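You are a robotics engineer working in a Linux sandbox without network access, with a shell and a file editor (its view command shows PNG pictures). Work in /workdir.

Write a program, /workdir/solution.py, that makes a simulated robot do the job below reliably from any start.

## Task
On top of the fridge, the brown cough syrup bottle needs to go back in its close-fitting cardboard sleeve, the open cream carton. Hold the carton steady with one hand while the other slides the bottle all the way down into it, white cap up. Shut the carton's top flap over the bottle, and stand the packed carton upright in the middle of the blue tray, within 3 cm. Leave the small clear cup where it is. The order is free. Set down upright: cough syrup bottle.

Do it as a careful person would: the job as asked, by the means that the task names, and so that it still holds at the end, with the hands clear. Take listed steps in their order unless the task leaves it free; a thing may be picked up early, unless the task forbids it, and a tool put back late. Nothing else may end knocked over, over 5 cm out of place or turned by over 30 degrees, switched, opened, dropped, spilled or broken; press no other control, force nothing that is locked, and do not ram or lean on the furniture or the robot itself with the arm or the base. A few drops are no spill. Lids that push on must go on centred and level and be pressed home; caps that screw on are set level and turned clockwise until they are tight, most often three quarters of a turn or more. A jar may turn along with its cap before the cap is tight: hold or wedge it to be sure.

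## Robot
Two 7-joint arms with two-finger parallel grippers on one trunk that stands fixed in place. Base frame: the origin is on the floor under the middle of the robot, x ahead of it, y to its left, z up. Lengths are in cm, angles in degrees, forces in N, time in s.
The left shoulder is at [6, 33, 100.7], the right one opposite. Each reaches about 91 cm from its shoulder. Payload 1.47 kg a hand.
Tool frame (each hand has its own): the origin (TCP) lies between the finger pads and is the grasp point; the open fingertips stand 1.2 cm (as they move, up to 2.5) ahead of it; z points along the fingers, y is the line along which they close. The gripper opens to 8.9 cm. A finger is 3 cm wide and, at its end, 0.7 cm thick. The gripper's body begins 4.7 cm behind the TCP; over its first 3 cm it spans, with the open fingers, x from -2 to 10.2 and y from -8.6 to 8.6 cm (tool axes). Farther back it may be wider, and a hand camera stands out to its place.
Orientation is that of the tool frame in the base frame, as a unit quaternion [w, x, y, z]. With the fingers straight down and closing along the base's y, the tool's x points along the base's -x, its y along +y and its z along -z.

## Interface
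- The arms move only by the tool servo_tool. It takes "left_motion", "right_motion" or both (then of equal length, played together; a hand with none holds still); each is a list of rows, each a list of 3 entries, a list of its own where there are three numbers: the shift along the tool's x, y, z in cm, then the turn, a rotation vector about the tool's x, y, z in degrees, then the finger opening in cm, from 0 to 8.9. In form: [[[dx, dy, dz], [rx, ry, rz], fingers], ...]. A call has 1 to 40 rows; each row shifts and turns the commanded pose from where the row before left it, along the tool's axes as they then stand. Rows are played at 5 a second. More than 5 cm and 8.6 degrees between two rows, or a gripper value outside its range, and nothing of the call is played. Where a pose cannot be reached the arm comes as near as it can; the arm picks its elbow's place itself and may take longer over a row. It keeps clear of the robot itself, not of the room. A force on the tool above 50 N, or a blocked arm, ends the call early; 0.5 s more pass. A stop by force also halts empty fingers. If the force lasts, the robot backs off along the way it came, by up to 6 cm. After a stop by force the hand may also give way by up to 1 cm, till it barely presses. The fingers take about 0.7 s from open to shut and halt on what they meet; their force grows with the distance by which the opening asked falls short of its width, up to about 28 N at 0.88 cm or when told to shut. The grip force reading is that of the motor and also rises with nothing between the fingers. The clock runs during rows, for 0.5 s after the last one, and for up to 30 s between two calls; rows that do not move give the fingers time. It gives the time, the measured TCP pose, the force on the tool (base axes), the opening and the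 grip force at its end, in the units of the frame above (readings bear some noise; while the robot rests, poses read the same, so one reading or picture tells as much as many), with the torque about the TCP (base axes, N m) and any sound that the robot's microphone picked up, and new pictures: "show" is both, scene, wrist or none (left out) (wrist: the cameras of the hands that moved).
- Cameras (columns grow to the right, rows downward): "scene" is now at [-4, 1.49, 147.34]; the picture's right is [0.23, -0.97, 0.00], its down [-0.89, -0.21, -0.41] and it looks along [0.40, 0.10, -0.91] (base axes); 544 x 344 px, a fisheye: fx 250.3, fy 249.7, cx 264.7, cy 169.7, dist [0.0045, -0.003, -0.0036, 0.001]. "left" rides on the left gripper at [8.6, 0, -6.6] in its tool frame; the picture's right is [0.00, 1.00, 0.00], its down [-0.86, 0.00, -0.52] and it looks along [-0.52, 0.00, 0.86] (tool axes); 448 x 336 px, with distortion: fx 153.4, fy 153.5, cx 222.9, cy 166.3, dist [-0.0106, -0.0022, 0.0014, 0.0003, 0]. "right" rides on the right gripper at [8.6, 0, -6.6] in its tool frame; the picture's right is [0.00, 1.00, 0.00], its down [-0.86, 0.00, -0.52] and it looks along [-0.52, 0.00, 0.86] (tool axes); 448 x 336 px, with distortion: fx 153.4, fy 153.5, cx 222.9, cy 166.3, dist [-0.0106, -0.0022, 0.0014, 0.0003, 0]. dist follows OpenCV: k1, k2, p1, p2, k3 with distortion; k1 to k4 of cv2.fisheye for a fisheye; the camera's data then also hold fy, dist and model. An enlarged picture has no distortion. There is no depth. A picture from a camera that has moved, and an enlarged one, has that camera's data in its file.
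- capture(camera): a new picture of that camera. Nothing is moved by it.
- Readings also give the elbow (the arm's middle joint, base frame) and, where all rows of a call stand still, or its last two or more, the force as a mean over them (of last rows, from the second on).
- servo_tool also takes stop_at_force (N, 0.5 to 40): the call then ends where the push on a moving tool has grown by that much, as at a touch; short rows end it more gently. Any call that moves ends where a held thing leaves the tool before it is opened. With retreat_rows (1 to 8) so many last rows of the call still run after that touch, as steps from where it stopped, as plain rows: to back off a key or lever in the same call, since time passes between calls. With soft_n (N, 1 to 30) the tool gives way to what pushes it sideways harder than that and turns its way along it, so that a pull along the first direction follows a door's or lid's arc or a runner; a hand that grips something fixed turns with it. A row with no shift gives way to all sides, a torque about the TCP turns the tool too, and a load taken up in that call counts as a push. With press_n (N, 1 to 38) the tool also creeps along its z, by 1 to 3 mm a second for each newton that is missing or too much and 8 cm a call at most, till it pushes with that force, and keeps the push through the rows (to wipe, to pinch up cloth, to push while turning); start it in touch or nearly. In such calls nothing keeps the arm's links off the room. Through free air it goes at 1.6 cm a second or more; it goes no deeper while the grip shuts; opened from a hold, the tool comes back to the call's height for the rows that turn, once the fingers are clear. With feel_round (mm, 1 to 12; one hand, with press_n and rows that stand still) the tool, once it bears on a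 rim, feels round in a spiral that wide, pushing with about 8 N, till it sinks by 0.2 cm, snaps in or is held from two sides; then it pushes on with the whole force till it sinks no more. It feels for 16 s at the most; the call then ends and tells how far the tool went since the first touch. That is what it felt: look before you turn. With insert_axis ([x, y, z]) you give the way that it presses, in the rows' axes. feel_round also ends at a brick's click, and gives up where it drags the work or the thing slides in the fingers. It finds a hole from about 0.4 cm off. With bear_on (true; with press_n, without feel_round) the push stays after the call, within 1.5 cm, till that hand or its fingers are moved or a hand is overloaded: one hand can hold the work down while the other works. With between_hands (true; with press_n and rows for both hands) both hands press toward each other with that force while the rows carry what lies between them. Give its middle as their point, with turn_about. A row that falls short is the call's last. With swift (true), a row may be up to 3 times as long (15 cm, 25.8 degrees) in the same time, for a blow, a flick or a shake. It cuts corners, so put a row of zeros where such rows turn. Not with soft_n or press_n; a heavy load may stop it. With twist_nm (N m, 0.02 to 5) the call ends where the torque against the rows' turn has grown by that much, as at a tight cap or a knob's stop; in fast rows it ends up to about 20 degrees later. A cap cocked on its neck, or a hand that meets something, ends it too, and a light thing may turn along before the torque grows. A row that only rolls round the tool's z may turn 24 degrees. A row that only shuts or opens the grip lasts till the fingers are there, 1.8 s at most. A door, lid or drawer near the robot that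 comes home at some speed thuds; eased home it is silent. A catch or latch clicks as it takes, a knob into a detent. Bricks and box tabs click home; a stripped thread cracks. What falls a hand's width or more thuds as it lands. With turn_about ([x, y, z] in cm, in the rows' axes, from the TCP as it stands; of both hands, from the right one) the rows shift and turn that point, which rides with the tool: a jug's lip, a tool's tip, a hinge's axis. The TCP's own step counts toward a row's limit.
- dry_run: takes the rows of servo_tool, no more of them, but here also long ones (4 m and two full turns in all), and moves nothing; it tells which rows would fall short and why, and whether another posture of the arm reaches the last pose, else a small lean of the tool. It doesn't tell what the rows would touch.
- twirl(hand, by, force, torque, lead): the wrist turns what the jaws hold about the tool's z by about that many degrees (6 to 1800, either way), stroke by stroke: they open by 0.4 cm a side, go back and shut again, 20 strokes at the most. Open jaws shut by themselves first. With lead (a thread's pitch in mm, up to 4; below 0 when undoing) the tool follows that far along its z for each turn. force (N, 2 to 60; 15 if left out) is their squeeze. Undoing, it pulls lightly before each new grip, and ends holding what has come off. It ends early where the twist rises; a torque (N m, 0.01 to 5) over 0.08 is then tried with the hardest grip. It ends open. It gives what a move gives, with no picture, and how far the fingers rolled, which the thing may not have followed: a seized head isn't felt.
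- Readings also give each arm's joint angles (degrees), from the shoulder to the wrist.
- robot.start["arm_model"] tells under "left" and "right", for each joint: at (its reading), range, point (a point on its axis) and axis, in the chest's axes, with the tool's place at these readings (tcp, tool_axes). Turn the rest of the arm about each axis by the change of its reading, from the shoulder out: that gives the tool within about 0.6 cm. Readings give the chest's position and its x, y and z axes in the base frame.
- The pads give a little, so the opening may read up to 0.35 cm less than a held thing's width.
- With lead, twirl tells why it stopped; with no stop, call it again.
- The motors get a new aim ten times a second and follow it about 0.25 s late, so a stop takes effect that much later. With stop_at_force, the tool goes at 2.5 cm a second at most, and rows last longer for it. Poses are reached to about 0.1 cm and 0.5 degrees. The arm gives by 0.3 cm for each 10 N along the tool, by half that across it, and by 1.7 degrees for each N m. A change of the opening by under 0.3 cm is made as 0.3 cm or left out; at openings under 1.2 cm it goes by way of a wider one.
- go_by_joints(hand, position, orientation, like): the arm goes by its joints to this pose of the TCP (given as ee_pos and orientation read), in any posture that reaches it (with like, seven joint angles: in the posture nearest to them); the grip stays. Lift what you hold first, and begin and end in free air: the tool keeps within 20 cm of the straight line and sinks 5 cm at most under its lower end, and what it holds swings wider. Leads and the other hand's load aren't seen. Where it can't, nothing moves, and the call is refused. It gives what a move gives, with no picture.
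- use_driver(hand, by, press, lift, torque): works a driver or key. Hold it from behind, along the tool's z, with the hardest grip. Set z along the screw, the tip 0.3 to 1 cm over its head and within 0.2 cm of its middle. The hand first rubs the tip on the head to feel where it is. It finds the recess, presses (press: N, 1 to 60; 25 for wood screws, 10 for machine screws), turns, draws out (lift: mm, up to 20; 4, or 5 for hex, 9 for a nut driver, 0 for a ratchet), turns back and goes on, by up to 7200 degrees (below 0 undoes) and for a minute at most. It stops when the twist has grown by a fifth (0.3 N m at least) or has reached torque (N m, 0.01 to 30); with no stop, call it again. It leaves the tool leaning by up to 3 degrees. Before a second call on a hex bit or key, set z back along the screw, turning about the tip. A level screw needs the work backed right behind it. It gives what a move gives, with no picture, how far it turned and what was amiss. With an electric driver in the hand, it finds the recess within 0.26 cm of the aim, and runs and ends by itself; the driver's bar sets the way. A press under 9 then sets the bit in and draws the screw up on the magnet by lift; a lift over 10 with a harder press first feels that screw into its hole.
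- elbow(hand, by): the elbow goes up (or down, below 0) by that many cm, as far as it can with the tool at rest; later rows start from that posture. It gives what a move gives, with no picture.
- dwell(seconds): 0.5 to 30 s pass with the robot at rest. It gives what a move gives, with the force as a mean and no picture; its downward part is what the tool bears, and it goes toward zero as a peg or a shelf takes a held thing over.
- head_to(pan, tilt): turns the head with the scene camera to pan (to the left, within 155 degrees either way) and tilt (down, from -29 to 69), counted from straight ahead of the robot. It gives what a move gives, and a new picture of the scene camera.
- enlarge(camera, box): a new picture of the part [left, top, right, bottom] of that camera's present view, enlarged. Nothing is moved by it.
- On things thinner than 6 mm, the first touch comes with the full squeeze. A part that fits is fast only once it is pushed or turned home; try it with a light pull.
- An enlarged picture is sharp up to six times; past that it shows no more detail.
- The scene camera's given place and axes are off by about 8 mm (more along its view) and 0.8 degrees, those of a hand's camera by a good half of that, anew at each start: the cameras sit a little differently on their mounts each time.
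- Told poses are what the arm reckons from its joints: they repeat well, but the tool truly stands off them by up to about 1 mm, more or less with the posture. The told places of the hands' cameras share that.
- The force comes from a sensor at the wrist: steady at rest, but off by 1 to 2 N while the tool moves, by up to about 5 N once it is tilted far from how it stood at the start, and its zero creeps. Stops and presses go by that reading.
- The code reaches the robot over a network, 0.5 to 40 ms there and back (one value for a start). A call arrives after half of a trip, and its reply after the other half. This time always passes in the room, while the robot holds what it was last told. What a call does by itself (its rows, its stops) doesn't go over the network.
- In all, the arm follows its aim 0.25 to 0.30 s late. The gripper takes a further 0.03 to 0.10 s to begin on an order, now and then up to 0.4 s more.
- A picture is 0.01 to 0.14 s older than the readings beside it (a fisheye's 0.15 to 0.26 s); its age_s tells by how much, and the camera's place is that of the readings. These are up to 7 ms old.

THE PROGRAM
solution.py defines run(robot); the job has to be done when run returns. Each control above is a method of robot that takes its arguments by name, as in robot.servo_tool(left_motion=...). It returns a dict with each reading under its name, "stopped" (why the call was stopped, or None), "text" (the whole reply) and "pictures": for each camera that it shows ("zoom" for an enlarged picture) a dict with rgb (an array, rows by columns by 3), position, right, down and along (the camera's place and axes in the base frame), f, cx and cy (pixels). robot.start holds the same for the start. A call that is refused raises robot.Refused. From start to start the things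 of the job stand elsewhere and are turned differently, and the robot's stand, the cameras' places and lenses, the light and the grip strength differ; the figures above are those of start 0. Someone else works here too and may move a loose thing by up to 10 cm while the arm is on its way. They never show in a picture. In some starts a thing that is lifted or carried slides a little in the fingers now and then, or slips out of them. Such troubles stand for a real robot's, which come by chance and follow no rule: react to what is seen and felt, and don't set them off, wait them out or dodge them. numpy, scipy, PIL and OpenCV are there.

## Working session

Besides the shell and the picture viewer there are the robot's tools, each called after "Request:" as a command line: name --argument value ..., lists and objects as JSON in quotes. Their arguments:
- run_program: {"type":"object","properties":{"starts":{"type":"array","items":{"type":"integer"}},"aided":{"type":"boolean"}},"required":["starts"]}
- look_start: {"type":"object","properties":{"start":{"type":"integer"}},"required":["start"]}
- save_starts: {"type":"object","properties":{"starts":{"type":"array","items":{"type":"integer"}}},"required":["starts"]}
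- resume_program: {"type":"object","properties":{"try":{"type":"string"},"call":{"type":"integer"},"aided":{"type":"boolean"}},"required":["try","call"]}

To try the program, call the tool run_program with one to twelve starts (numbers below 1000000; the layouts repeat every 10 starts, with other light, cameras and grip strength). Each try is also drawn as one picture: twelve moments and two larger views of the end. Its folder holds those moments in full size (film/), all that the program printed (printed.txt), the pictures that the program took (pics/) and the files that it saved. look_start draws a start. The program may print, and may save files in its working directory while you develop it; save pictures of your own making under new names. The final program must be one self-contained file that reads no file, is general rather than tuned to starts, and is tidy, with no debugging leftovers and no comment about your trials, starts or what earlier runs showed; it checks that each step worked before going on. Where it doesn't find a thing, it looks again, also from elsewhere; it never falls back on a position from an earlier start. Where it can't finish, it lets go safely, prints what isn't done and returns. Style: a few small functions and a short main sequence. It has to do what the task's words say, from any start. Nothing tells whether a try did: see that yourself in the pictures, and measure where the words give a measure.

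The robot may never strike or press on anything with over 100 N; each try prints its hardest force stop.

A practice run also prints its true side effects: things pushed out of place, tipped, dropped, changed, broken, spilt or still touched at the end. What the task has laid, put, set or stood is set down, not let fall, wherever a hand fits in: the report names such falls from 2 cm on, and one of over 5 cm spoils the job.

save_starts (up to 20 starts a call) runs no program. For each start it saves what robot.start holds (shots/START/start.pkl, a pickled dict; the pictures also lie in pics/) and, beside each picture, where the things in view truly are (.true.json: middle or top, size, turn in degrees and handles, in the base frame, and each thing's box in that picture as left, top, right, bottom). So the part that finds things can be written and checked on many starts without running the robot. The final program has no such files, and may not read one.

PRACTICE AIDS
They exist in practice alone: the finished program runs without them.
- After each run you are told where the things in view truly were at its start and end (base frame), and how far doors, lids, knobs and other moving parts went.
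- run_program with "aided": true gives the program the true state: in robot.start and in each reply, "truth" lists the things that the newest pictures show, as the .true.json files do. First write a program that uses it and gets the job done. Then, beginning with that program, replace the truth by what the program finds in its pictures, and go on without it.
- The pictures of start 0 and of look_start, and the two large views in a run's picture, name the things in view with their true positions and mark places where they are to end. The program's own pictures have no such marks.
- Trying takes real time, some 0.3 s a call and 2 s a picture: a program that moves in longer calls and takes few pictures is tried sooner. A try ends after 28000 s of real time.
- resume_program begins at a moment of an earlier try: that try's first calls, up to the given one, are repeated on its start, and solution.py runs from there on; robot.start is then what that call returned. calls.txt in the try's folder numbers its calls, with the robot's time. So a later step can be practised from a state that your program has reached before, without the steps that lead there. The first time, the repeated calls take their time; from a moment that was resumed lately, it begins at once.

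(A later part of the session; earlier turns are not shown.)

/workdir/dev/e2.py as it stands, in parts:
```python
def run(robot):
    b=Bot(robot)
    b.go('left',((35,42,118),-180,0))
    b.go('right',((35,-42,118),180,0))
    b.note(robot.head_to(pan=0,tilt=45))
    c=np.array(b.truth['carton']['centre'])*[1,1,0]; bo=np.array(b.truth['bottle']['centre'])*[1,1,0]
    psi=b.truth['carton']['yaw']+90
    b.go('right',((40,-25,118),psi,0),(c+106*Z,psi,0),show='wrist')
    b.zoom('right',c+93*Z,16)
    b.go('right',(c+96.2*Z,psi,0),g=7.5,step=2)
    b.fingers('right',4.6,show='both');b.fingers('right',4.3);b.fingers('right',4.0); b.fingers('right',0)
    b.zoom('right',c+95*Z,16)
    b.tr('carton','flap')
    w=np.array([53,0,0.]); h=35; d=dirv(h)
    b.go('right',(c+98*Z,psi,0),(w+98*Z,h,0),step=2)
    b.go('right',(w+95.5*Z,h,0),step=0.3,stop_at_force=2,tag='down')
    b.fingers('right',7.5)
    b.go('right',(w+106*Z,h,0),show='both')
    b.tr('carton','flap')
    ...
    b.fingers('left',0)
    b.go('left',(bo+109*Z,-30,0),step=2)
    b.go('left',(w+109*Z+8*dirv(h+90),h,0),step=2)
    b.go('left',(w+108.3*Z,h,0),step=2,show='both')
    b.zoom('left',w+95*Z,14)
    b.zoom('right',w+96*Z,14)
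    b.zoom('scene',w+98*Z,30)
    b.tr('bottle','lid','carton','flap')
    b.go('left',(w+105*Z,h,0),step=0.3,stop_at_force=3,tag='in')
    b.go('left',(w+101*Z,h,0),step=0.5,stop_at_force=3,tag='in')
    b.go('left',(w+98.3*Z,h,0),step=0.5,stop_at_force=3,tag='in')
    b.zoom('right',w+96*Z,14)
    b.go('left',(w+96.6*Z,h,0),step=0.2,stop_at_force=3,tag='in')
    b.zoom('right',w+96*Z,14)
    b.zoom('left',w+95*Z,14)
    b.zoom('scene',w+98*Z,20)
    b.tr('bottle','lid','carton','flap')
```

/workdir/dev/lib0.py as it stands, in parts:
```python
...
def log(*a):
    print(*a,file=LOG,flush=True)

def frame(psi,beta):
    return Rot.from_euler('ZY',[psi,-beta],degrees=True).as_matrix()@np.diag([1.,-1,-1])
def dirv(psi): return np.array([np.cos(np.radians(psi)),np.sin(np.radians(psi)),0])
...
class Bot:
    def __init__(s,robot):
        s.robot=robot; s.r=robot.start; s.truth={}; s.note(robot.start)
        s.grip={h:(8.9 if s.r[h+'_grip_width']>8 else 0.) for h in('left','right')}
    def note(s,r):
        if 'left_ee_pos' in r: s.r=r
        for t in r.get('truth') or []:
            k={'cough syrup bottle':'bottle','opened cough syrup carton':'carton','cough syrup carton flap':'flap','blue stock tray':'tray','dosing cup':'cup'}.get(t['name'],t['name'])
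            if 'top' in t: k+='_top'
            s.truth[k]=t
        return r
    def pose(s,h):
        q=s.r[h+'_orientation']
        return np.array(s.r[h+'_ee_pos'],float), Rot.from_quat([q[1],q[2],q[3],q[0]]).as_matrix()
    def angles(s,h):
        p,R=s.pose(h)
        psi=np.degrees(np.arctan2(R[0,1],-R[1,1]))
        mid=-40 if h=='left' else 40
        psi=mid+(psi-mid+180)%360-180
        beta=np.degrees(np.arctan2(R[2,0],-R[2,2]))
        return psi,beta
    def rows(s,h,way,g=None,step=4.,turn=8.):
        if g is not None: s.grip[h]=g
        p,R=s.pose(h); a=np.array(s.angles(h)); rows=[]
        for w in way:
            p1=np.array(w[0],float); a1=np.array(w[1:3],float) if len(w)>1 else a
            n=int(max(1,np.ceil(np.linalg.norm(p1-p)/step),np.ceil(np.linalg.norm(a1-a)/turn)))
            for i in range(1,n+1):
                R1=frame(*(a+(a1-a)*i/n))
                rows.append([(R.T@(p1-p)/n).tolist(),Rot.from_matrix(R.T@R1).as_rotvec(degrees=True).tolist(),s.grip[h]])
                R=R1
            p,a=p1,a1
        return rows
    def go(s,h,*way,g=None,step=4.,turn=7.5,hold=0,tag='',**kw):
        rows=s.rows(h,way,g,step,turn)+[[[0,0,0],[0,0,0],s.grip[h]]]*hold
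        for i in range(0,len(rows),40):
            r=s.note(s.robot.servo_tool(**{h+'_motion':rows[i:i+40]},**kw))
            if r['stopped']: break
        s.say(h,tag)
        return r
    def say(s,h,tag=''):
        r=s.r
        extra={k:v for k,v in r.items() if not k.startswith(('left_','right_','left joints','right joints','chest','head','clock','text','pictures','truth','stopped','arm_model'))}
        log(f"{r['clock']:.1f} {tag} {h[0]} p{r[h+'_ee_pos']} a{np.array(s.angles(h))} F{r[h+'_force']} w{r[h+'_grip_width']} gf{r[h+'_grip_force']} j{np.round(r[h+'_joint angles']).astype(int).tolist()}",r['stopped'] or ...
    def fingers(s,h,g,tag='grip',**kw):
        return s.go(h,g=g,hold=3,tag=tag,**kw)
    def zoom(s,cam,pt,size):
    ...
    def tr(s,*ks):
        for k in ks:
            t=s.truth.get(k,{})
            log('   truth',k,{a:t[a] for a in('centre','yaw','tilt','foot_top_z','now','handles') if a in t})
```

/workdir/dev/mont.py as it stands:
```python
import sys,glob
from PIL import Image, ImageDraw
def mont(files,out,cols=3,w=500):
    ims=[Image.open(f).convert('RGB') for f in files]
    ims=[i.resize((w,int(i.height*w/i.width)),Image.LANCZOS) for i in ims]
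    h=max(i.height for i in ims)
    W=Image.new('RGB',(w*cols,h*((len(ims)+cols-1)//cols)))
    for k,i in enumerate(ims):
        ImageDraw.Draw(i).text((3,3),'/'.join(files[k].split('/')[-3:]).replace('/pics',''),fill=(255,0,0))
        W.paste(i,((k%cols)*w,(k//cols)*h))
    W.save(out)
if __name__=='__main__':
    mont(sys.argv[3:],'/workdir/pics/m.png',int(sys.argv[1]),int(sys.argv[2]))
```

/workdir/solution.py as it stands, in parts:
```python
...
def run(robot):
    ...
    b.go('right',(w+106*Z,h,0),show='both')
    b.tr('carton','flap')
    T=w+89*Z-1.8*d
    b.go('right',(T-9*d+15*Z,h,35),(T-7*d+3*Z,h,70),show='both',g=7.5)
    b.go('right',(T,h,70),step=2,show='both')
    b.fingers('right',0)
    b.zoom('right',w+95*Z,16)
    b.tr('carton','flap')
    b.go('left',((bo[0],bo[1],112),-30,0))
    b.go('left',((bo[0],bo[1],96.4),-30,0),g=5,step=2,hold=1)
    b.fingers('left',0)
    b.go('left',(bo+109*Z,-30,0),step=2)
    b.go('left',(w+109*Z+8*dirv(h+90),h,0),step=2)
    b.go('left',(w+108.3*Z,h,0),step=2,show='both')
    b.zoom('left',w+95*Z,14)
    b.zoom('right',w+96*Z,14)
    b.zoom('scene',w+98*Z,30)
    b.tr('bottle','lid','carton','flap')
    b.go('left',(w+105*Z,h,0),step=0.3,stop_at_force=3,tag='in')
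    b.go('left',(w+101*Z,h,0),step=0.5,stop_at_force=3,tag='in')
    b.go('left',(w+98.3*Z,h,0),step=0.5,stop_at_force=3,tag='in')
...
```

```bash
cd /workdir; cut -c1-260 runs/004_start6/log.txt; python3 dev/mont.py 4 400 $(ls runs/004_start6/pics/*zoom.png | head -8)
```

```text
2.0  l p[35.0, 42.02, 118.04] a[-180.   -0.] F[-0.3, -0.7, -0.1] w8.87 gf0.0 j[54, -45, -37, 106, -27, 110, -164]  
4.6  r p[35.05, -41.91, 118.07] a[180.11  -0.  ] F[0.0, 0.0, -0.1] w8.87 gf0.0 j[58, -47, -38, 106, -29, 112, -161]  
13.3  r p[52.84, -10.22, 106.16] a[ 1.15 -0.12] F[-0.1, 0.1, -0.2] w8.87 gf0.1 j[22, 8, 4, 91, -1, 81, 25]  
15.8  r p[52.83, -9.88, 96.04] a[ 1.15 -0.23] F[-0.1, -0.1, -0.1] w7.47 gf0.1 j[22, 10, 4, 105, -1, 65, 26]  
17.2 grip r p[52.88, -9.86, 96.18] a[ 1.15 -0.12] F[-0.2, 0.1, 0.3] w4.68 gf1.5 j[22, 10, 4, 105, -1, 65, 26]  
18.4 grip r p[52.88, -9.85, 96.18] a[ 1.15 -0.12] F[-0.2, 0.2, 2.3] w4.65 gf8.5 j[22, 10, 4, 105, -1, 65, 26]  
19.5 grip r p[52.83, -9.9, 96.2] a[1.15 0.  ] F[0.2, 0.2, 2.5] w4.59 gf15.2 j[22, 10, 4, 105, -1, 64, 26]  
20.9 grip r p[52.84, -9.89, 96.21] a[1.15 0.  ] F[-0.1, 0.1, 2.9] w4.4 gf22.9 j[22, 10, 4, 105, -1, 65, 26]  
   truth carton {'centre': [52.8, -9.8, 90.4], 'yaw': -89.0, 'tilt': 1, 'foot_top_z': [85.0, 95.7]}
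   truth flap {'centre': [56.5, -9.8, 97.7], 'now': 125.1, 'handles': [[57.9, -9.8, 99.6]]}
23.5  r p[53.03, -0.01, 97.97] a[34.66  0.  ] F[-0.3, -0.2, -0.3] w4.28 gf24.6 j[29, 20, 8, 89, -3, 71, 2]  
25.7 down r p[53.04, 0.01, 96.23] a[34.66 -0.03] F[0.0, 0.0, 0.6] w4.28 gf24.1 j[29, 21, 8, 91, -3, 68, 2] stopped in row 8 (right hand): the force on the tool changed by as much as was asked; the commanded pose now lies on the row's line, as far along as the 
27.1 grip r p[53.05, 0.01, 96.24] a[34.66 -0.03] F[-0.1, -0.2, 0.2] w7.47 gf0.1 j[29, 21, 8, 91, -3, 68, 2]  
28.3  r p[52.97, -0.07, 106.03] a[35.17  0.11] F[0.0, -0.2, -0.2] w7.47 gf0.1 j[29, 20, 8, 76, -3, 84, 2]  
   truth carton {'centre': [53.0, 0.1, 90.3], 'yaw': -55.0, 'tilt': 0, 'foot_top_z': [85.0, 95.7]}
   truth flap {'centre': [56.1, 2.2, 97.6], 'now': 125.1, 'handles': [[57.2, 3.0, 99.6]]}
30.9  r p[45.73, -5.09, 92.07] a[35.15 69.89] F[-0.6, -0.2, 0.3] w7.47 gf0.1 j[49, 17, -15, 161, -2, -67, 5]  
32.3  r p[51.58, -0.96, 88.9] a[35.15 69.89] F[-0.3, -0.3, -0.1] w7.47 gf0.0 j[47, 30, -14, 145, -2, -65, 8]  
33.9 grip r p[51.53, -0.98, 88.89] a[35.   70.28] F[-0.5, -0.4, 0.2] w4.19 gf26.1 j[48, 31, -14, 145, -2, -65, 7]  {'heard': 'crack'}
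   truth carton {'centre': [53.0, 0.0, 90.4], 'yaw': -55.0, 'tilt': 0, 'foot_top_z': [85.0, 95.7]}
   truth flap {'centre': [56.1, 2.2, 97.6], 'now': 125.1, 'handles': [[57.2, 2.9, 99.6]]}
38.5  l p[47.86, 25.39, 112.01] a[-30.02  -0.06] F[0.4, -0.1, 0.0] w8.87 gf0.0 j[29, -10, -17, 102, -3, 88, -17]  
40.9  l p[47.74, 25.44, 96.37] a[-30.02   0.09] F[0.1, -0.2, 0.3] w4.99 gf0.1 j[28, -9, -17, 127, -2, 62, -18]  
42.3 grip l p[47.74, 25.38, 96.39] a[-30.02   0.2 ] F[0.2, -0.3, 0.1] w2.85 gf28.3 j[28, -9, -17, 127, -2, 62, -18]  
44.2  l p[47.83, 25.36, 109.0] a[-30.02  -0.14] F[0.6, 0.0, -1.7] w2.85 gf27.6 j[27, -11, -15, 108, -3, 83, -17]  
47.1  l p[48.41, 6.55, 108.98] a[34.91 -0.25] F[0.2, -0.3, -1.5] w2.85 gf27.7 j[33, 4, -1, 92, 0, 84, 67]  
48.7  l p[53.0, -0.02, 108.25] a[35.02  0.07] F[-0.1, 0.0, -1.6] w2.85 gf27.6 j[39, 21, -6, 70, 2, 89, 69]  
   truth bottle {'centre': [53.0, 0.1, 101.7], 'yaw': -149.0, 'tilt': 1, 'foot_top_z': [96.8, 106.5]}
   truth lid {'centre': [53.0, 0.0, 106.1], 'yaw': -149.0, 'tilt': 1, 'foot_top_z': [105.3, 106.9]}
   truth carton {'centre': [53.0, 0.0, 90.4], 'yaw': -55.0, 'tilt': 0, 'foot_top_z': [85.0, 95.7]}
   truth flap {'centre': [56.1, 2.2, 97.6], 'now': 125.3, 'handles': [[57.2, 2.9, 99.6]]}
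50.9 in l p[53.08, -0.05, 106.71] a[35.02  0.14] F[0.2, -0.4, -1.1] w2.85 gf28.0 j[39, 20, -5, 74, 2, 86, 69] stopped in row 8 (left hand): the force on the tool changed by as much as was asked; the commanded pose now lies on the row's line, as far along as th
51.9 in l p[53.09, -0.02, 106.7] a[35.02  0.22] F[0.3, -0.6, 0.3] w2.85 gf28.3 j[39, 20, -5, 74, 2, 85, 69] stopped in row 2 (left hand): the force on the tool changed by as much as was asked; the commanded pose now lies on the row's line, as far along as the 
52.9 in l p[53.1, -0.03, 106.7] a[35.02  0.22] F[0.3, -0.7, 0.4] w2.85 gf27.6 j[39, 20, -5, 74, 2, 85, 69] stopped in row 2 (left hand): the force on the tool changed by as much as was asked; the commanded pose now lies on the row's line, as far along as the t
54.2 in l p[53.07, -0.03, 106.7] a[35.02  0.22] F[0.7, -0.6, 0.6] w2.85 gf27.7 j[39, 20, -5, 74, 2, 85, 69] stopped in row 3 (left hand): the force on the tool changed by as much as was asked; the commanded pose now lies on the row's line, as far along as the 
   truth bottle {'centre': [53.0, 0.1, 100.1], 'yaw': -149.0, 'tilt': 1, 'foot_top_z': [95.3, 105.0]}
   truth lid {'centre': [53.1, 0.0, 104.5], 'yaw': -149.0, 'tilt': 1, 'foot_top_z': [103.8, 105.3]}
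   truth carton {'centre': [53.0, 0.1, 90.4], 'yaw': -55.0, 'tilt': 0, 'foot_top_z': [85.0, 95.7]}
   truth flap {'centre': [56.1, 2.2, 97.6], 'now': 125.3, 'handles': [[57.2, 3.0, 99.6]]}
```

View /workdir/pics/m.png

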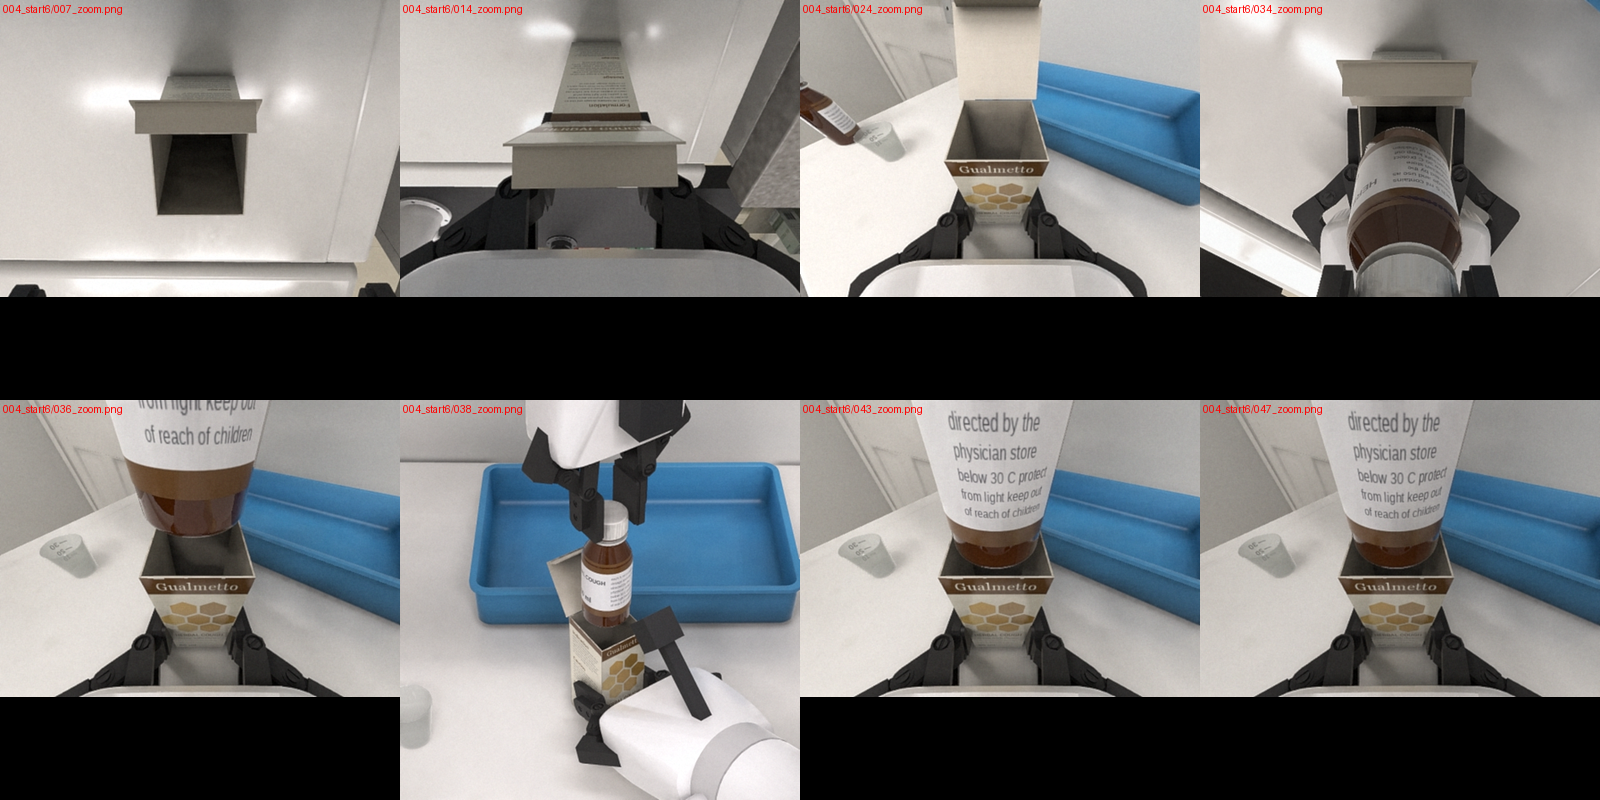

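```bash
cd /workdir/dev; python3 - <<'E'
s=open('lib0.py').read()
s=s.replace("        s.grip={h:","        s.cmd={}\n        s.grip={h:")
s=s.replace("p,R=s.pose(h); a=np.array(s.angles(h)); rows=[]","p,R=s.pose(h); a=np.array(s.angles(h)); rows=[]\n        if h in s.cmd: p,a=s.cmd[h]; R=frame(*a)")
s=s.replace("            p,a=p1,a1\n        return rows","            p,a=p1,a1\n        if way: s.cmd[h]=(p,a)\n        return rows")
s=s.replace("            if r['stopped']: break","            if r['stopped'] or 'out of reach' in r['text']:\n                s.cmd.pop(h,None); break")
s=s.replace("r['stopped'] or ''","(r['stopped'] or '')[:75]")
open('lib0.py','w').write(s)
s=open('e2.py').read()
s=s.replace("b.fingers('right',4.6,show='both');b.fingers('right',4.3);b.fingers('right',4.0); b.fingers('right',0)","b.fingers('right',4.3)")
s=s.replace("b.fingers('right',0)","b.fingers('right',4.3)")
s=s[:s.index("    b.go('left',(w+105*Z")]
import re
s='\n'.join(l for l in s.split('\n') if 'b.zoom' not in l)
s=s.replace(",show='both'","").replace(",show='wrist'","")
s+='''    b.note(robot.capture(camera='scene'))
    for z in [107,106.6,106.2,105.8,105,104,103,102,101,100,99,98.3]:
        r=b.go('left',(w+z*Z,h,0),step=0.3,stop_at_force=12,tag='in',hold=2)
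        log('      right',r['right_force'],r['right_grip_width'],r['right_grip_force'])
        if r['stopped']: break
    b.zoom('right',w+96*Z,14)
    b.go('left',(w+96.6*Z,h,0),step=0.2,stop_at_force=8,tag='in')
    b.zoom('right',w+96*Z,14)
    b.zoom('left',w+95*Z,14)
    b.zoom('scene',w+98*Z,20)
    b.tr('bottle','lid','carton','flap')
'''
open('e3.py','w').write(s)
E
cat lib0.py e3.py > ../solution.py
```

```text
(no output)
```

Request:
run_program --starts '[6]' --aided true

```text
start 6: the program ran to its end; ended at 64 s after 41 calls; force stops 0; side effects: carton c is still touched; picture: runs/005_start6/film.png
truly, at the start (base frame, cm): cough syrup bottle middle [47.8, 25.4, 89.8], turned 146.0 degrees; opened cough syrup carton middle [52.8, -10.0, 90.3], turned -89.0 degrees; opened cough syrup carton top [52.8, -10.0, 85.3], turned -89.0 degrees; cough syrup carton flap middle [56.6, -9.9, 97.6], turned to 125.0 degrees (shut 0.0, open 170.0); blue stock tray top [72.8, -2.4, 85.3], turned 1.0 degrees; lid middle [47.8, 25.4, 94.2], turned 146.0 degrees; dosing cup middle [50.0, 16.4, 87.1], turned -180.0 degrees
truly, at the end (base frame, cm): cough syrup bottle middle [48.8, 27.4, 89.8], turned 144.0 degrees; opened cough syrup carton middle [53.0, 0.0, 90.4], turned -55.0 degrees; cough syrup carton flap middle [56.1, 2.2, 97.6], turned to 125.4 degrees (shut 0.0, open 170.0); blue stock tray top [72.8, -2.4, 85.3], turned 1.0 degrees; dosing cup middle [50.0, 16.4, 87.1], turned -180.0 degrees; blue stock tray middle [72.8, -2.4, 87.5], turned 1.0 degrees; lid middle [48.8, 27.4, 94.2], turned 144.0 degrees
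truly, parts that move: cough syrup carton flap turns from 0 (shut) to 170 (open) degrees: 125 at the start, 125 to 125.4 on the way, 125.4 at the end; light switch rocker turns from -7 (shut) to 7 (open) degrees: 7 at the start, 7 to 7 on the way, 7 at the end
```

```bash
cd /workdir; sed 's/ j\[[^]]*\]//' runs/005_start6/log.txt | cut -c1-200 | tail -n +3; python3 dev/mont.py 4 400 $(ls runs/005_start6/pics/*zoom.png | head -8); tail -n 45 runs/005_start6/calls.txt | tr '\n' ';'
```

```text
11.7  r p[52.82, -9.95, 106.15] a[ 1.03 -0.  ] F[0.0, -0.1, 0.3] w8.87 gf0.0  
13.2  r p[52.83, -10.0, 96.26] a[ 1.03 -0.  ] F[0.0, 0.2, 0.1] w7.47 gf0.0  
14.8 grip r p[52.84, -10.0, 96.25] a[ 1.03 -0.  ] F[-0.1, 0.0, -0.1] w4.65 gf7.7  
   truth carton {'centre': [52.8, -10.0, 90.4], 'yaw': -89.0, 'tilt': 0, 'foot_top_z': [85.0, 95.7]}
   truth flap {'centre': [56.6, -9.9, 97.6], 'now': 125.0, 'handles': [[57.9, -9.9, 99.6]]}
16.8  r p[53.05, 0.02, 97.99] a[35.17  0.07] F[-0.3, 0.5, -0.3] w4.65 gf7.9  
19.0 down r p[53.04, 0.0, 96.22] a[35.02  0.18] F[0.0, 0.0, 0.3] w4.65 gf7.5 stopped in row 8 (right hand): the force on the tool changed by as much as  
20.6 grip r p[53.04, 0.0, 96.23] a[35.02  0.18] F[-0.1, 0.1, 0.2] w7.47 gf0.1  
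21.8  r p[52.99, -0.06, 105.97] a[35.02 -0.22] F[-0.1, -0.2, -0.5] w7.47 gf0.1  
   truth carton {'centre': [53.0, 0.0, 90.3], 'yaw': -55.0, 'tilt': 0, 'foot_top_z': [85.0, 95.7]}
   truth flap {'centre': [56.1, 2.1, 97.6], 'now': 125.1, 'handles': [[57.2, 2.9, 99.6]]}
24.5  r p[45.73, -5.13, 92.12] a[35.01 69.64] F[-0.6, -0.3, 0.1] w7.47 gf0.0  
25.9  r p[51.51, -1.05, 88.99] a[35.1  69.62] F[-0.6, -0.2, 0.0] w7.47 gf0.0  
27.5 grip r p[51.5, -1.04, 88.99] a[35.1  69.62] F[-0.7, -0.2, 0.0] w4.65 gf7.8  
   truth carton {'centre': [53.0, 0.0, 90.4], 'yaw': -55.0, 'tilt': 0, 'foot_top_z': [85.0, 95.7]}
   truth flap {'centre': [56.1, 2.2, 97.6], 'now': 125.1, 'handles': [[57.2, 2.9, 99.6]]}
32.1  l p[47.84, 25.35, 112.0] a[-30.02  -0.25] F[0.0, -0.3, 0.2] w8.87 gf0.0  
34.5  l p[47.81, 25.4, 96.39] a[-30.02  -0.25] F[0.2, -0.4, 0.2] w4.99 gf0.0  
36.1 grip l p[47.8, 25.4, 96.39] a[-30.02  -0.25] F[0.0, -0.1, 0.2] w2.85 gf28.2  
37.5  l p[47.77, 25.41, 104.66] a[-30.02  -0.03] F[-0.1, -0.4, -0.3] w0.0 gf20.1 stopped in row 5 (left hand): the held thing left the tool; the commanded p 
40.1  l p[48.44, 6.59, 108.98] a[35.28 -0.03] F[0.3, -0.4, 0.2] w0.0 gf20.2  
41.7  l p[52.95, -0.04, 108.27] a[35.17 -0.03] F[0.1, -0.2, 0.1] w0.0 gf20.2  
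   truth bottle {'centre': [48.8, 27.4, 89.8], 'yaw': 144.0, 'tilt': 0, 'foot_top_z': [85.0, 94.6]}
   truth lid {'centre': [48.8, 27.4, 94.2], 'yaw': 144.0, 'tilt': 0, 'foot_top_z': [93.4, 94.9]}
   truth carton {'centre': [53.0, 0.0, 90.4], 'yaw': -55.0, 'tilt': 0, 'foot_top_z': [85.0, 95.7]}
   truth flap {'centre': [56.1, 2.2, 97.6], 'now': 125.2, 'handles': [[57.2, 2.9, 99.6]]}
43.7 in l p[53.0, 0.01, 106.97] a[35.17 -0.03] F[0.3, -0.2, 0.0] w0.0 gf19.7  
      right [-0.4, -0.3, -0.2] 4.65 8.5
45.1 in l p[53.03, -0.0, 106.53] a[35.17 -0.03] F[0.3, -0.1, 0.3] w0.0 gf19.8  
      right [-0.5, -0.3, -0.2] 4.65 8.1
46.5 in l p[53.0, -0.02, 106.2] a[35.17 -0.03] F[0.1, -0.4, 0.1] w0.0 gf20.3  
      right [-0.6, -0.4, -0.1] 4.65 8.5
47.9 in l p[53.02, -0.02, 105.74] a[35.17 -0.03] F[0.3, -0.3, 0.0] w0.0 gf20.2  
      right [-0.5, -0.3, -0.1] 4.65 7.7
49.4 in l p[53.03, -0.04, 104.96] a[35.17 -0.03] F[0.1, -0.2, 0.0] w0.0 gf20.2  
      right [-0.6, -0.5, -0.2] 4.65 8.3
51.2 in l p[53.04, 0.0, 103.95] a[35.17 -0.03] F[0.0, 0.0, 0.0] w0.0 gf20.0  
      right [-0.5, -0.3, -0.2] 4.65 8.3
53.0 in l p[53.01, 0.0, 102.9] a[35.17 -0.03] F[0.1, -0.3, 0.1] w0.0 gf19.6  
      right [-0.5, -0.3, -0.2] 4.65 8.2
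54.8 in l p[53.0, -0.01, 101.98] a[35.17 -0.03] F[0.2, -0.2, 0.2] w0.0 gf20.2  
      right [-0.5, -0.4, -0.1] 4.65 8.2
56.6 in l p[52.99, 0.01, 100.98] a[35.17 -0.03] F[0.0, -0.3, 0.2] w0.0 gf20.3  
      right [-0.4, -0.4, -0.3] 4.65 8.4
58.4 in l p[52.97, 0.01, 99.96] a[35.17 -0.03] F[0.1, -0.3, 0.2] w0.0 gf19.6  
      right [-0.5, -0.4, -0.1] 4.65 8.1
60.1 in l p[52.98, 0.02, 98.91] a[35.17 -0.03] F[-0.1, -0.3, 0.1] w0.0 gf19.8  
      right [-0.5, -0.5, -0.2] 4.65 8.1
61.7 in l p[52.99, 0.01, 98.23] a[35.17 -0.03] F[0.0, -0.2, 0.0] w0.0 gf19.8  
      right [-0.5, -0.4, -0.2] 4.65 8.5
64.2 in l p[53.0, -0.01, 96.46] a[35.17 -0.03] F[0.1, -0.1, 0.2] w0.0 gf19.7  
   truth bottle {'centre': [48.8, 27.4, 89.8], 'yaw': 144.0, 'tilt': 0, 'foot_top_z': [85.0, 94.6]}
   truth lid {'centre': [48.8, 27.4, 94.2], 'yaw': 144.0, 'tilt': 0, 'foot_top_z': [93.4, 94.9]}
   truth carton {'centre': [53.0, 0.0, 90.4], 'yaw': -55.0, 'tilt': 0, 'foot_top_z': [85.0, 95.7]}
   truth flap {'centre': [56.1, 2.2, 97.6], 'now': 125.4, 'handles': [[57.2, 3.0, 99.6]]}
1 2.0 s servo_tool;2 3.8 s servo_tool;3 5.1 s head_to;4 11.7 s servo_tool;5 13.2 s servo_tool;6 14.8 s servo_tool;7 16.8 s servo_tool;8 19.0 s servo_tool;9 20.6 s servo_tool;10 21.8 s servo_tool;11 24.5 s servo_tool;12 25.9 s servo_tool;13 27.5 s servo_tool;14 32.1 s servo_tool;15 34.5 s servo_tool;16 36.1 s servo_tool;17 37.5 s servo_tool;18 40.1 s servo_tool;19 41.7 s servo_tool;20 41.7 s capture;21 43.7 s servo_tool;22 45.1 s servo_tool;23 46.5 s servo_tool;24 47.9 s servo_tool;25 49.4 s servo_tool;26 51.2 s servo_tool;27 53.0 s servo_tool;28 54.8 s servo_tool;29 56.6 s servo_tool;30 58.4 s servo_tool;31 60.1 s servo_tool;32 61.7 s servo_tool;33 61.8 s capture;34 61.8 s enlarge;35 64.2 s servo_tool;36 64.2 s capture;37 64.2 s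 enlarge;38 64.3 s capture;39 64.3 s enlarge;40 64.3 s capture;41 64.3 s enlarge;
```

View /workdir/pics/m.png

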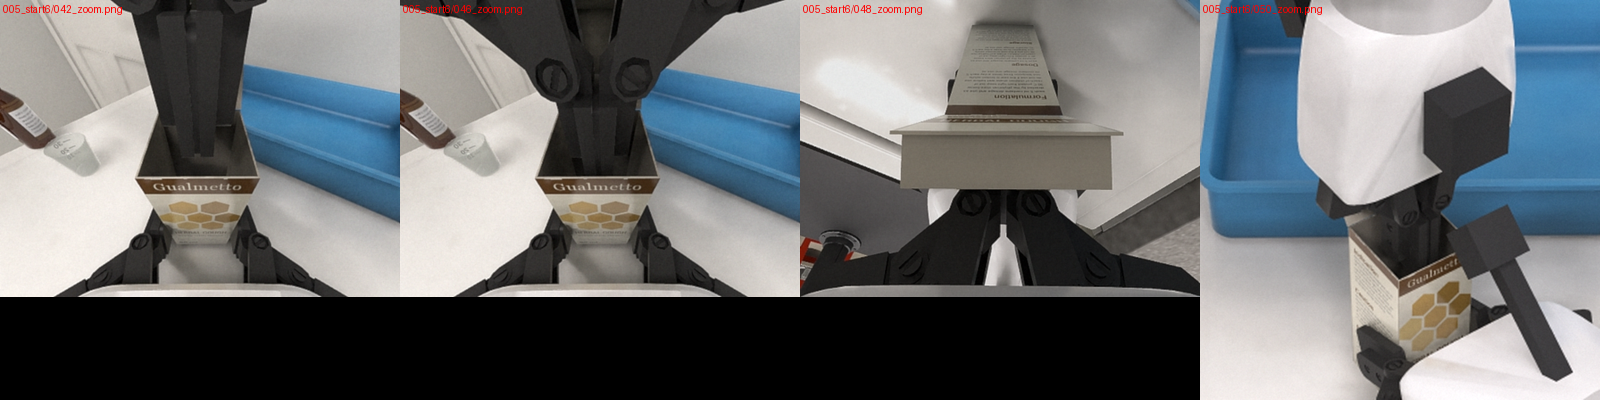

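```bash
cd /workdir/dev; python3 - <<'E'
s=open('e3.py').read()
a=s.index("    b.go('left',((bo[0],bo[1],112)"); e=s.index("    b.go('left',(w+109*Z+8")
s=s[:a]+'''    for k in range(3):
        b.go('left',((bo[0],bo[1],112),-30,0),g=5,show='wrist')
        bo=np.array(b.truth['bottle']['centre'])*[1,1,0]
        b.go('left',(bo+102*Z,-30,0),(bo+96.4*Z,-30,0),g=5,step=2,hold=1)
        b.fingers('left',0)
        r=b.go('left',(bo+109*Z,-30,0),step=2)
        if r['left_grip_width']>2: break
'''+s[e:]
open('e3.py','w').write(s)
E
cat lib0.py e3.py > ../solution.py
cat > lg.sh <<'E'
#!/bin/bash
# last run's log without joints
d=$(ls -d /workdir/runs/* | tail -1); [ -n "$2" ] && d=/workdir/runs/$2
sed 's/ j\[[^]]*\]//; s/: the force on the tool changed by.*as  */ FORCE /' $d/log.txt | cut -c1-200 | tail -n ${1:-40}
E
chmod +x lg.sh
```

```text
(no output)
```

Request:
run_program --starts '[16]' --aided true

```text
start 16: the program ran to its end; ended at 63 s after 41 calls; force stops 0; side effects: carton c is still touched; cough bottle/cap is still touched; picture: runs/006_start16/film.png
truly, at the start (base frame, cm): cough syrup bottle middle [47.8, 25.4, 89.8], turned 146.0 degrees; opened cough syrup carton middle [52.8, -10.0, 90.3], turned -89.0 degrees; opened cough syrup carton top [52.8, -10.0, 85.3], turned -89.0 degrees; cough syrup carton flap middle [56.6, -9.9, 97.6], turned to 125.0 degrees (shut 0.0, open 170.0); blue stock tray top [72.8, -2.4, 85.3], turned 1.0 degrees; lid middle [47.8, 25.4, 94.2], turned 146.0 degrees; dosing cup middle [50.0, 16.4, 87.1], turned -180.0 degrees
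truly, at the end (base frame, cm): cough syrup bottle middle [53.0, 0.0, 91.6], turned -149.0 degrees; opened cough syrup carton middle [53.0, 0.0, 90.4], turned -55.0 degrees; cough syrup carton flap middle [56.1, 2.1, 97.6], turned to 125.4 degrees (shut 0.0, open 170.0); blue stock tray top [72.8, -2.4, 85.3], turned 1.0 degrees; lid middle [53.0, -0.1, 96.0], turned -149.0 degrees; dosing cup middle [50.0, 16.4, 87.1], turned -180.0 degrees; blue stock tray middle [72.8, -2.4, 87.5], turned 1.0 degrees
truly, parts that move: cough syrup carton flap turns from 0 (shut) to 170 (open) degrees: 125 at the start, 125 to 125.4 on the way, 125.4 at the end; light switch rocker turns from -7 (shut) to 7 (open) degrees: 7 at the start, 7 to 7 on the way, 7 at the end
```

```bash
cd /workdir; dev/lg.sh 38; python3 dev/mont.py 4 400 $(ls runs/006_start16/pics/*zoom.png | head -8); tail -n 25 runs/006_start16/calls.txt | tr '\n' ';'
```

```text
34.1  l p[47.76, 25.36, 96.39] a[-30.02   0.  ] F[0.2, -0.3, 0.2] w4.99 gf0.1  
35.6 grip l p[47.75, 25.37, 96.37] a[-30.02   0.03] F[0.2, -0.1, 0.1] w2.83 gf28.2  
37.6  l p[47.72, 25.36, 109.0] a[-30.02  -0.11] F[0.5, 0.0, -1.9] w2.83 gf27.7  
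40.1  l p[48.37, 6.52, 108.98] a[34.8  -0.11] F[0.0, -0.1, -1.2] w2.83 gf28.1  
41.6  l p[53.04, -0.04, 108.28] a[34.66 -0.11] F[0.1, -0.4, -1.0] w2.83 gf27.9  
   truth bottle {'centre': [53.0, 0.0, 101.7], 'yaw': -149.0, 'tilt': 1, 'foot_top_z': [96.9, 106.5]}
   truth lid {'centre': [53.0, 0.0, 106.1], 'yaw': -149.0, 'tilt': 1, 'foot_top_z': [105.4, 106.9]}
   truth carton {'centre': [53.0, 0.0, 90.4], 'yaw': -55.0, 'tilt': 0, 'foot_top_z': [85.0, 95.7]}
   truth flap {'centre': [56.1, 2.1, 97.6], 'now': 125.2, 'handles': [[57.2, 2.9, 99.6]]}
43.6 in l p[53.04, -0.02, 106.98] a[34.8  -0.11] F[0.4, 0.0, -1.3] w2.83 gf27.7  
      right [-0.1, 0.2, -0.3] 4.63 8.3
44.9 in l p[53.0, -0.03, 106.58] a[34.8  -0.08] F[0.2, 0.1, -1.2] w2.83 gf28.0  
      right [-0.1, 0.2, -0.3] 4.63 7.6
46.3 in l p[53.02, -0.02, 106.24] a[34.8  -0.11] F[0.1, -0.3, -1.3] w2.83 gf28.4  
      right [-0.2, 0.3, -0.2] 4.63 8.8
47.6 in l p[53.04, -0.04, 105.78] a[34.8  -0.11] F[0.1, 0.0, -1.2] w2.83 gf27.6  
      right [-0.1, 0.3, -0.2] 4.63 8.0
49.1 in l p[53.0, -0.02, 105.0] a[34.8  -0.11] F[0.1, 0.1, -1.4] w2.83 gf27.8  
      right [-0.1, 0.3, -0.2] 4.63 8.6
50.9 in l p[53.01, -0.01, 103.97] a[34.8  -0.11] F[0.2, -0.1, -1.1] w2.83 gf27.9  
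      right [-0.1, 0.3, -0.2] 4.63 8.3
52.6 in l p[53.02, -0.04, 102.93] a[34.8  -0.11] F[0.3, 0.3, -1.3] w2.83 gf27.6  
      right [-0.1, 0.2, -0.3] 4.63 8.0
54.3 in l p[53.0, 0.01, 102.04] a[34.8  -0.11] F[0.1, -0.2, -1.2] w2.83 gf27.4  
      right [-0.1, 0.3, -0.1] 4.63 8.0
56.1 in l p[52.98, 0.02, 100.97] a[34.8  -0.11] F[0.2, -0.2, -1.3] w2.83 gf27.9  
      right [-0.1, 0.3, -0.2] 4.63 8.5
57.8 in l p[53.01, 0.01, 99.95] a[34.8  -0.08] F[0.1, 0.2, -1.3] w2.83 gf27.9  
      right [0.0, 0.3, -0.1] 4.63 7.6
59.5 in l p[53.02, -0.02, 98.95] a[34.8  -0.08] F[0.2, -0.2, -1.3] w2.83 gf27.8  
      right [0.0, 0.2, -0.1] 4.63 8.1
61.0 in l p[53.0, -0.04, 98.27] a[34.8  -0.08] F[0.4, 0.0, -1.3] w2.83 gf28.1  
      right [-0.1, 0.2, -0.1] 4.63 8.3
62.8 in l p[53.01, -0.07, 98.12] a[34.8  -0.11] F[0.0, 0.0, 0.2] w2.83 gf28.0 stopped in row 6 (left hand) FORCE w 
   truth bottle {'centre': [53.0, 0.0, 91.6], 'yaw': -149.0, 'tilt': 0, 'foot_top_z': [86.7, 96.4]}
   truth lid {'centre': [53.0, -0.1, 96.0], 'yaw': -149.0, 'tilt': 0, 'foot_top_z': [95.2, 96.7]}
   truth carton {'centre': [53.0, 0.0, 90.4], 'yaw': -55.0, 'tilt': 0, 'foot_top_z': [85.0, 95.7]}
   truth flap {'centre': [56.1, 2.1, 97.6], 'now': 125.4, 'handles': [[57.2, 2.9, 99.5]]}
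17 37.6 s servo_tool;18 40.1 s servo_tool;19 41.6 s servo_tool;20 41.7 s capture;21 43.6 s servo_tool;22 44.9 s servo_tool;23 46.3 s servo_tool;24 47.6 s servo_tool;25 49.1 s servo_tool;26 50.9 s servo_tool;27 52.6 s servo_tool;28 54.3 s servo_tool;29 56.1 s servo_tool;30 57.8 s servo_tool;31 59.5 s servo_tool;32 61.0 s servo_tool;33 61.1 s capture;34 61.1 s enlarge;35 62.8 s servo_tool;36 62.8 s capture;37 62.9 s enlarge;38 62.9 s capture;39 62.9 s enlarge;40 62.9 s capture;41 62.9 s enlarge;
```

View /workdir/pics/m.png

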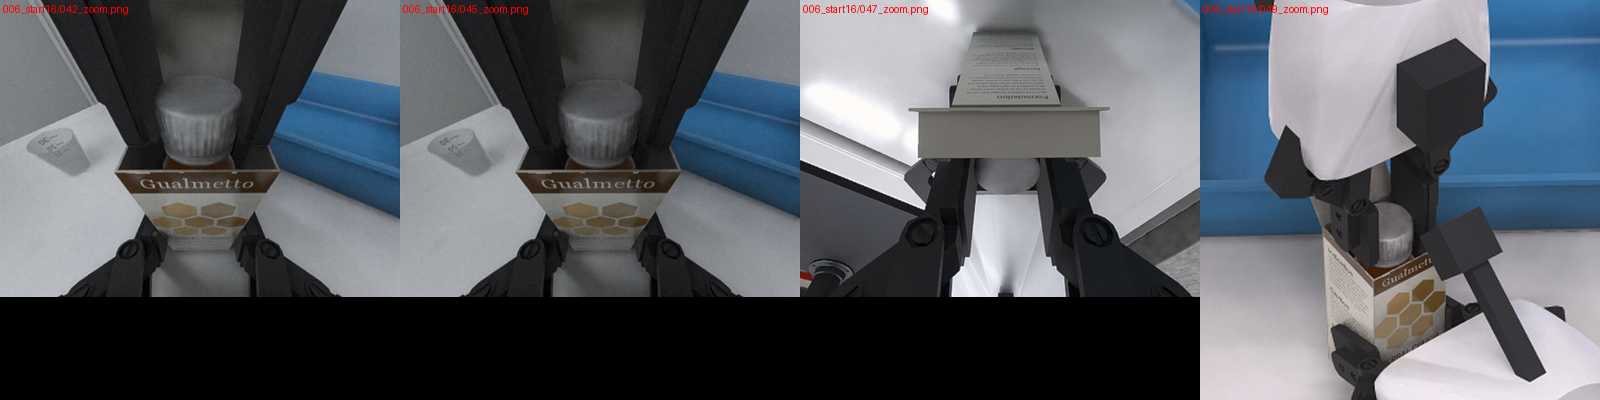

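```bash
cd /workdir/dev; cat > e4.py <<'E'
def run(robot):
    b=Bot(robot)
    w=np.array([53,0,0.]); h=35; d=dirv(h)
    b.grip['right']=4.3
    b.go('left',(w+98.3*Z,h,0),g=0)
    b.fingers('left',3.4)
    b.go('left',(w+100*Z,h,0))
    b.fingers('left',0)
    b.go('left',(w+96.5*Z,h,0),step=0.25,stop_at_force=3,tag='cap')
    b.go('left',(w+104.5*Z,h,0),show='both')
    b.zoom('right',w+96*Z,14)
    b.tr('bottle','carton','flap')
    b.go('left',(w+104.5*Z+8.2*d,h,0),(w+100.5*Z+8.2*d,h,0))
    def at(u,z): return (w+(u+1.5)*d+(z+2.45)*Z,h,0)
    for u,z in [(4,98),(2,98),(0.5,98),(-1,98),(-1,97.3),(-1,96.8),(-1,96.5),(-1,96.2),(-1,96.0),(-1,95.8),(-1,95.6),(-1,95.4)]:
        r=b.go('left',at(u,z),step=0.4,stop_at_force=12,tag=f'{u} {z}',hold=2,show='both')
        log('     flap',b.truth['flap']['now'],'right',r['right_force'])
        if z in(97.3,96.2): b.zoom('right',w+96*Z,12)
        if r['stopped']: break
    b.zoom('right',w+96*Z,12)
    b.go('left',(w+104.5*Z,h,0),show='both')
    b.note(robot.dwell(seconds=5))
    b.zoom('right',w+96*Z,12)
    b.zoom('left',w+96*Z,12)
    b.tr('bottle','carton','flap')
    b.go('left',((45,25,112),0,0))
    b.zoom('scene',w+93*Z,16)
    b.tr('bottle','carton','flap')
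E
cat lib0.py e4.py > ../solution.py
```

```text
(no output)
```

Request:
resume_program --try "006_start16" --call 35 --aided true

```text
start 16: the program ran to its end; ended at 99 s after 36 calls; force stops 0; side effects: carton c is still touched; picture: runs/007_start16/film.png
truly, at the start (base frame, cm): cough syrup bottle middle [47.8, 25.4, 89.8], turned 146.0 degrees; opened cough syrup carton middle [52.8, -10.0, 90.3], turned -89.0 degrees; opened cough syrup carton top [52.8, -10.0, 85.3], turned -89.0 degrees; cough syrup carton flap middle [56.6, -9.9, 97.6], turned to 125.0 degrees (shut 0.0, open 170.0); blue stock tray top [72.8, -2.4, 85.3], turned 1.0 degrees; lid middle [47.8, 25.4, 94.2], turned 146.0 degrees; dosing cup middle [50.0, 16.4, 87.1], turned -180.0 degrees
truly, at the end (base frame, cm): opened cough syrup carton middle [53.0, 0.0, 90.3], turned -55.0 degrees; cough syrup carton flap middle [53.0, 0.0, 95.8], turned to -0.0 degrees (shut 0.0, open 170.0); blue stock tray top [72.8, -2.4, 85.3], turned 1.0 degrees; dosing cup middle [50.0, 16.4, 87.1], turned -180.0 degrees; blue stock tray middle [72.8, -2.4, 87.5], turned 1.0 degrees
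truly, parts that move: cough syrup carton flap turns from 0 (shut) to 170 (open) degrees: 125 at the start, -0 to 125.5 on the way, -0 at the end; light switch rocker turns from -7 (shut) to 7 (open) degrees: 7 at the start, 7 to 7 on the way, 7 at the end
```

```bash
cd /workdir; dev/lg.sh 48; python3 dev/mont.py 4 400 $(ls runs/007*/pics/*zoom.png | tail -7)
```

```text
63.5  l p[52.91, 0.04, 98.17] a[35.28 -0.11] F[0.4, -0.4, -1.0] w2.83 gf27.8  
64.9 grip l p[52.93, 0.02, 98.19] a[35.28 -0.11] F[0.3, -0.1, 0.0] w3.36 gf0.1  
65.6  l p[52.9, 0.05, 99.85] a[35.28 -0.11] F[0.1, -0.3, -0.3] w3.36 gf0.1  
67.1 grip l p[52.93, 0.04, 99.9] a[35.28 -0.11] F[0.1, -0.2, 0.0] w0.0 gf22.6  
69.9 cap l p[52.98, 0.0, 97.75] a[35.28 -0.11] F[0.0, 0.0, 0.9] w0.0 gf22.1 stopped in row 11 (left hand) FORCE 
70.8  l p[52.91, -0.0, 104.44] a[35.17  0.22] F[0.2, 0.1, -0.3] w0.0 gf22.6  
   truth bottle {'centre': [52.9, 0.0, 90.2], 'yaw': -150.0, 'tilt': 0, 'foot_top_z': [85.4, 95.0]}
   truth carton {'centre': [53.0, 0.0, 90.3], 'yaw': -55.0, 'tilt': 0, 'foot_top_z': [85.0, 95.7]}
   truth flap {'centre': [56.1, 2.1, 97.6], 'now': 125.5, 'handles': [[57.2, 2.9, 99.5]]}
72.4  l p[59.72, 4.73, 100.52] a[35.02  0.22] F[0.2, -0.1, -0.1] w0.0 gf23.0  
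74.7 4 98 l p[57.41, 3.16, 100.49] a[35.02  0.22] F[0.2, -0.1, 0.2] w0.0 gf22.5  
     flap 107.5 right [-0.1, 0.1, 0.4]
76.6 2 98 l p[55.78, 1.96, 100.48] a[35.02  0.33] F[0.0, 0.2, 0.1] w0.0 gf23.0  
     flap 74.3 right [-0.2, 0.0, 0.4]
78.4 0.5 98 l p[54.51, 1.14, 100.43] a[35.02  0.22] F[0.0, 0.0, 0.0] w0.0 gf23.2  
     flap 45.9 right [-0.1, 0.0, 0.3]
80.1 -1 98 l p[53.36, 0.3, 100.39] a[35.02  0.22] F[0.1, 0.1, 0.1] w0.0 gf22.9  
     flap 30.8 right [-0.2, 0.0, 0.4]
81.5 -1 97.3 l p[53.33, 0.31, 99.73] a[35.02  0.33] F[0.3, -0.2, 0.3] w0.0 gf23.1  
     flap 21.3 right [-0.2, 0.0, 0.3]
82.8 -1 96.8 l p[53.34, 0.28, 99.24] a[35.02  0.22] F[0.1, -0.2, 0.2] w0.0 gf22.7  
     flap 14.7 right [-0.2, 0.1, 0.1]
84.0 -1 96.5 l p[53.33, 0.3, 98.95] a[35.02  0.22] F[0.1, -0.1, 0.2] w0.0 gf22.9  {'heard': 'click'}
     flap -0.0 right [-0.2, 0.1, 0.2]
85.1 -1 96.2 l p[53.36, 0.28, 98.63] a[35.02  0.22] F[0.0, 0.0, 0.2] w0.0 gf23.0  
     flap -0.0 right [-0.3, 0.2, 0.1]
86.3 -1 96.0 l p[53.35, 0.29, 98.43] a[35.02  0.22] F[0.3, 0.0, 0.3] w0.0 gf22.9  
     flap -0.0 right [-0.1, 0.1, 0.3]
87.5 -1 95.8 l p[53.35, 0.29, 98.35] a[35.02  0.22] F[0.3, 0.1, 2.6] w0.0 gf22.0  
     flap -0.0 right [-0.1, 0.2, 0.1]
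88.6 -1 95.6 l p[53.36, 0.28, 98.34] a[35.02  0.18] F[-0.6, 0.8, 5.4] w0.0 gf21.6  
     flap -0.0 right [0.1, 0.0, 0.1]
89.7 -1 95.4 l p[53.37, 0.27, 98.34] a[35.02  0.26] F[-1.4, 1.5, 8.2] w0.0 gf21.7  
     flap -0.0 right [0.7, -0.3, 0.1]
90.7  l p[52.9, -0.04, 104.43] a[35.02  0.33] F[0.3, -0.5, 0.0] w0.0 gf22.7  
   truth bottle {'centre': [52.9, 0.0, 90.2], 'yaw': -150.0, 'tilt': 0, 'foot_top_z': [85.4, 95.0]}
   truth carton {'centre': [53.0, 0.0, 90.3], 'yaw': -55.0, 'tilt': 0, 'foot_top_z': [85.0, 95.7]}
   truth flap {'centre': [53.0, 0.0, 95.8], 'now': -0.0, 'handles': [[51.1, -1.4, 95.8]]}
99.0  l p[44.97, 24.88, 111.99] a[-0.11  0.11] F[0.2, 0.2, 0.1] w0.0 gf23.0  
   truth bottle {'centre': [52.9, 0.0, 90.2], 'yaw': -150.0, 'tilt': 0, 'foot_top_z': [85.4, 95.0]}
   truth carton {'centre': [53.0, 0.0, 90.3], 'yaw': -55.0, 'tilt': 0, 'foot_top_z': [85.0, 95.7]}
   truth flap {'centre': [53.0, 0.0, 95.8], 'now': -0.0, 'handles': [[51.1, -1.4, 95.8]]}
```

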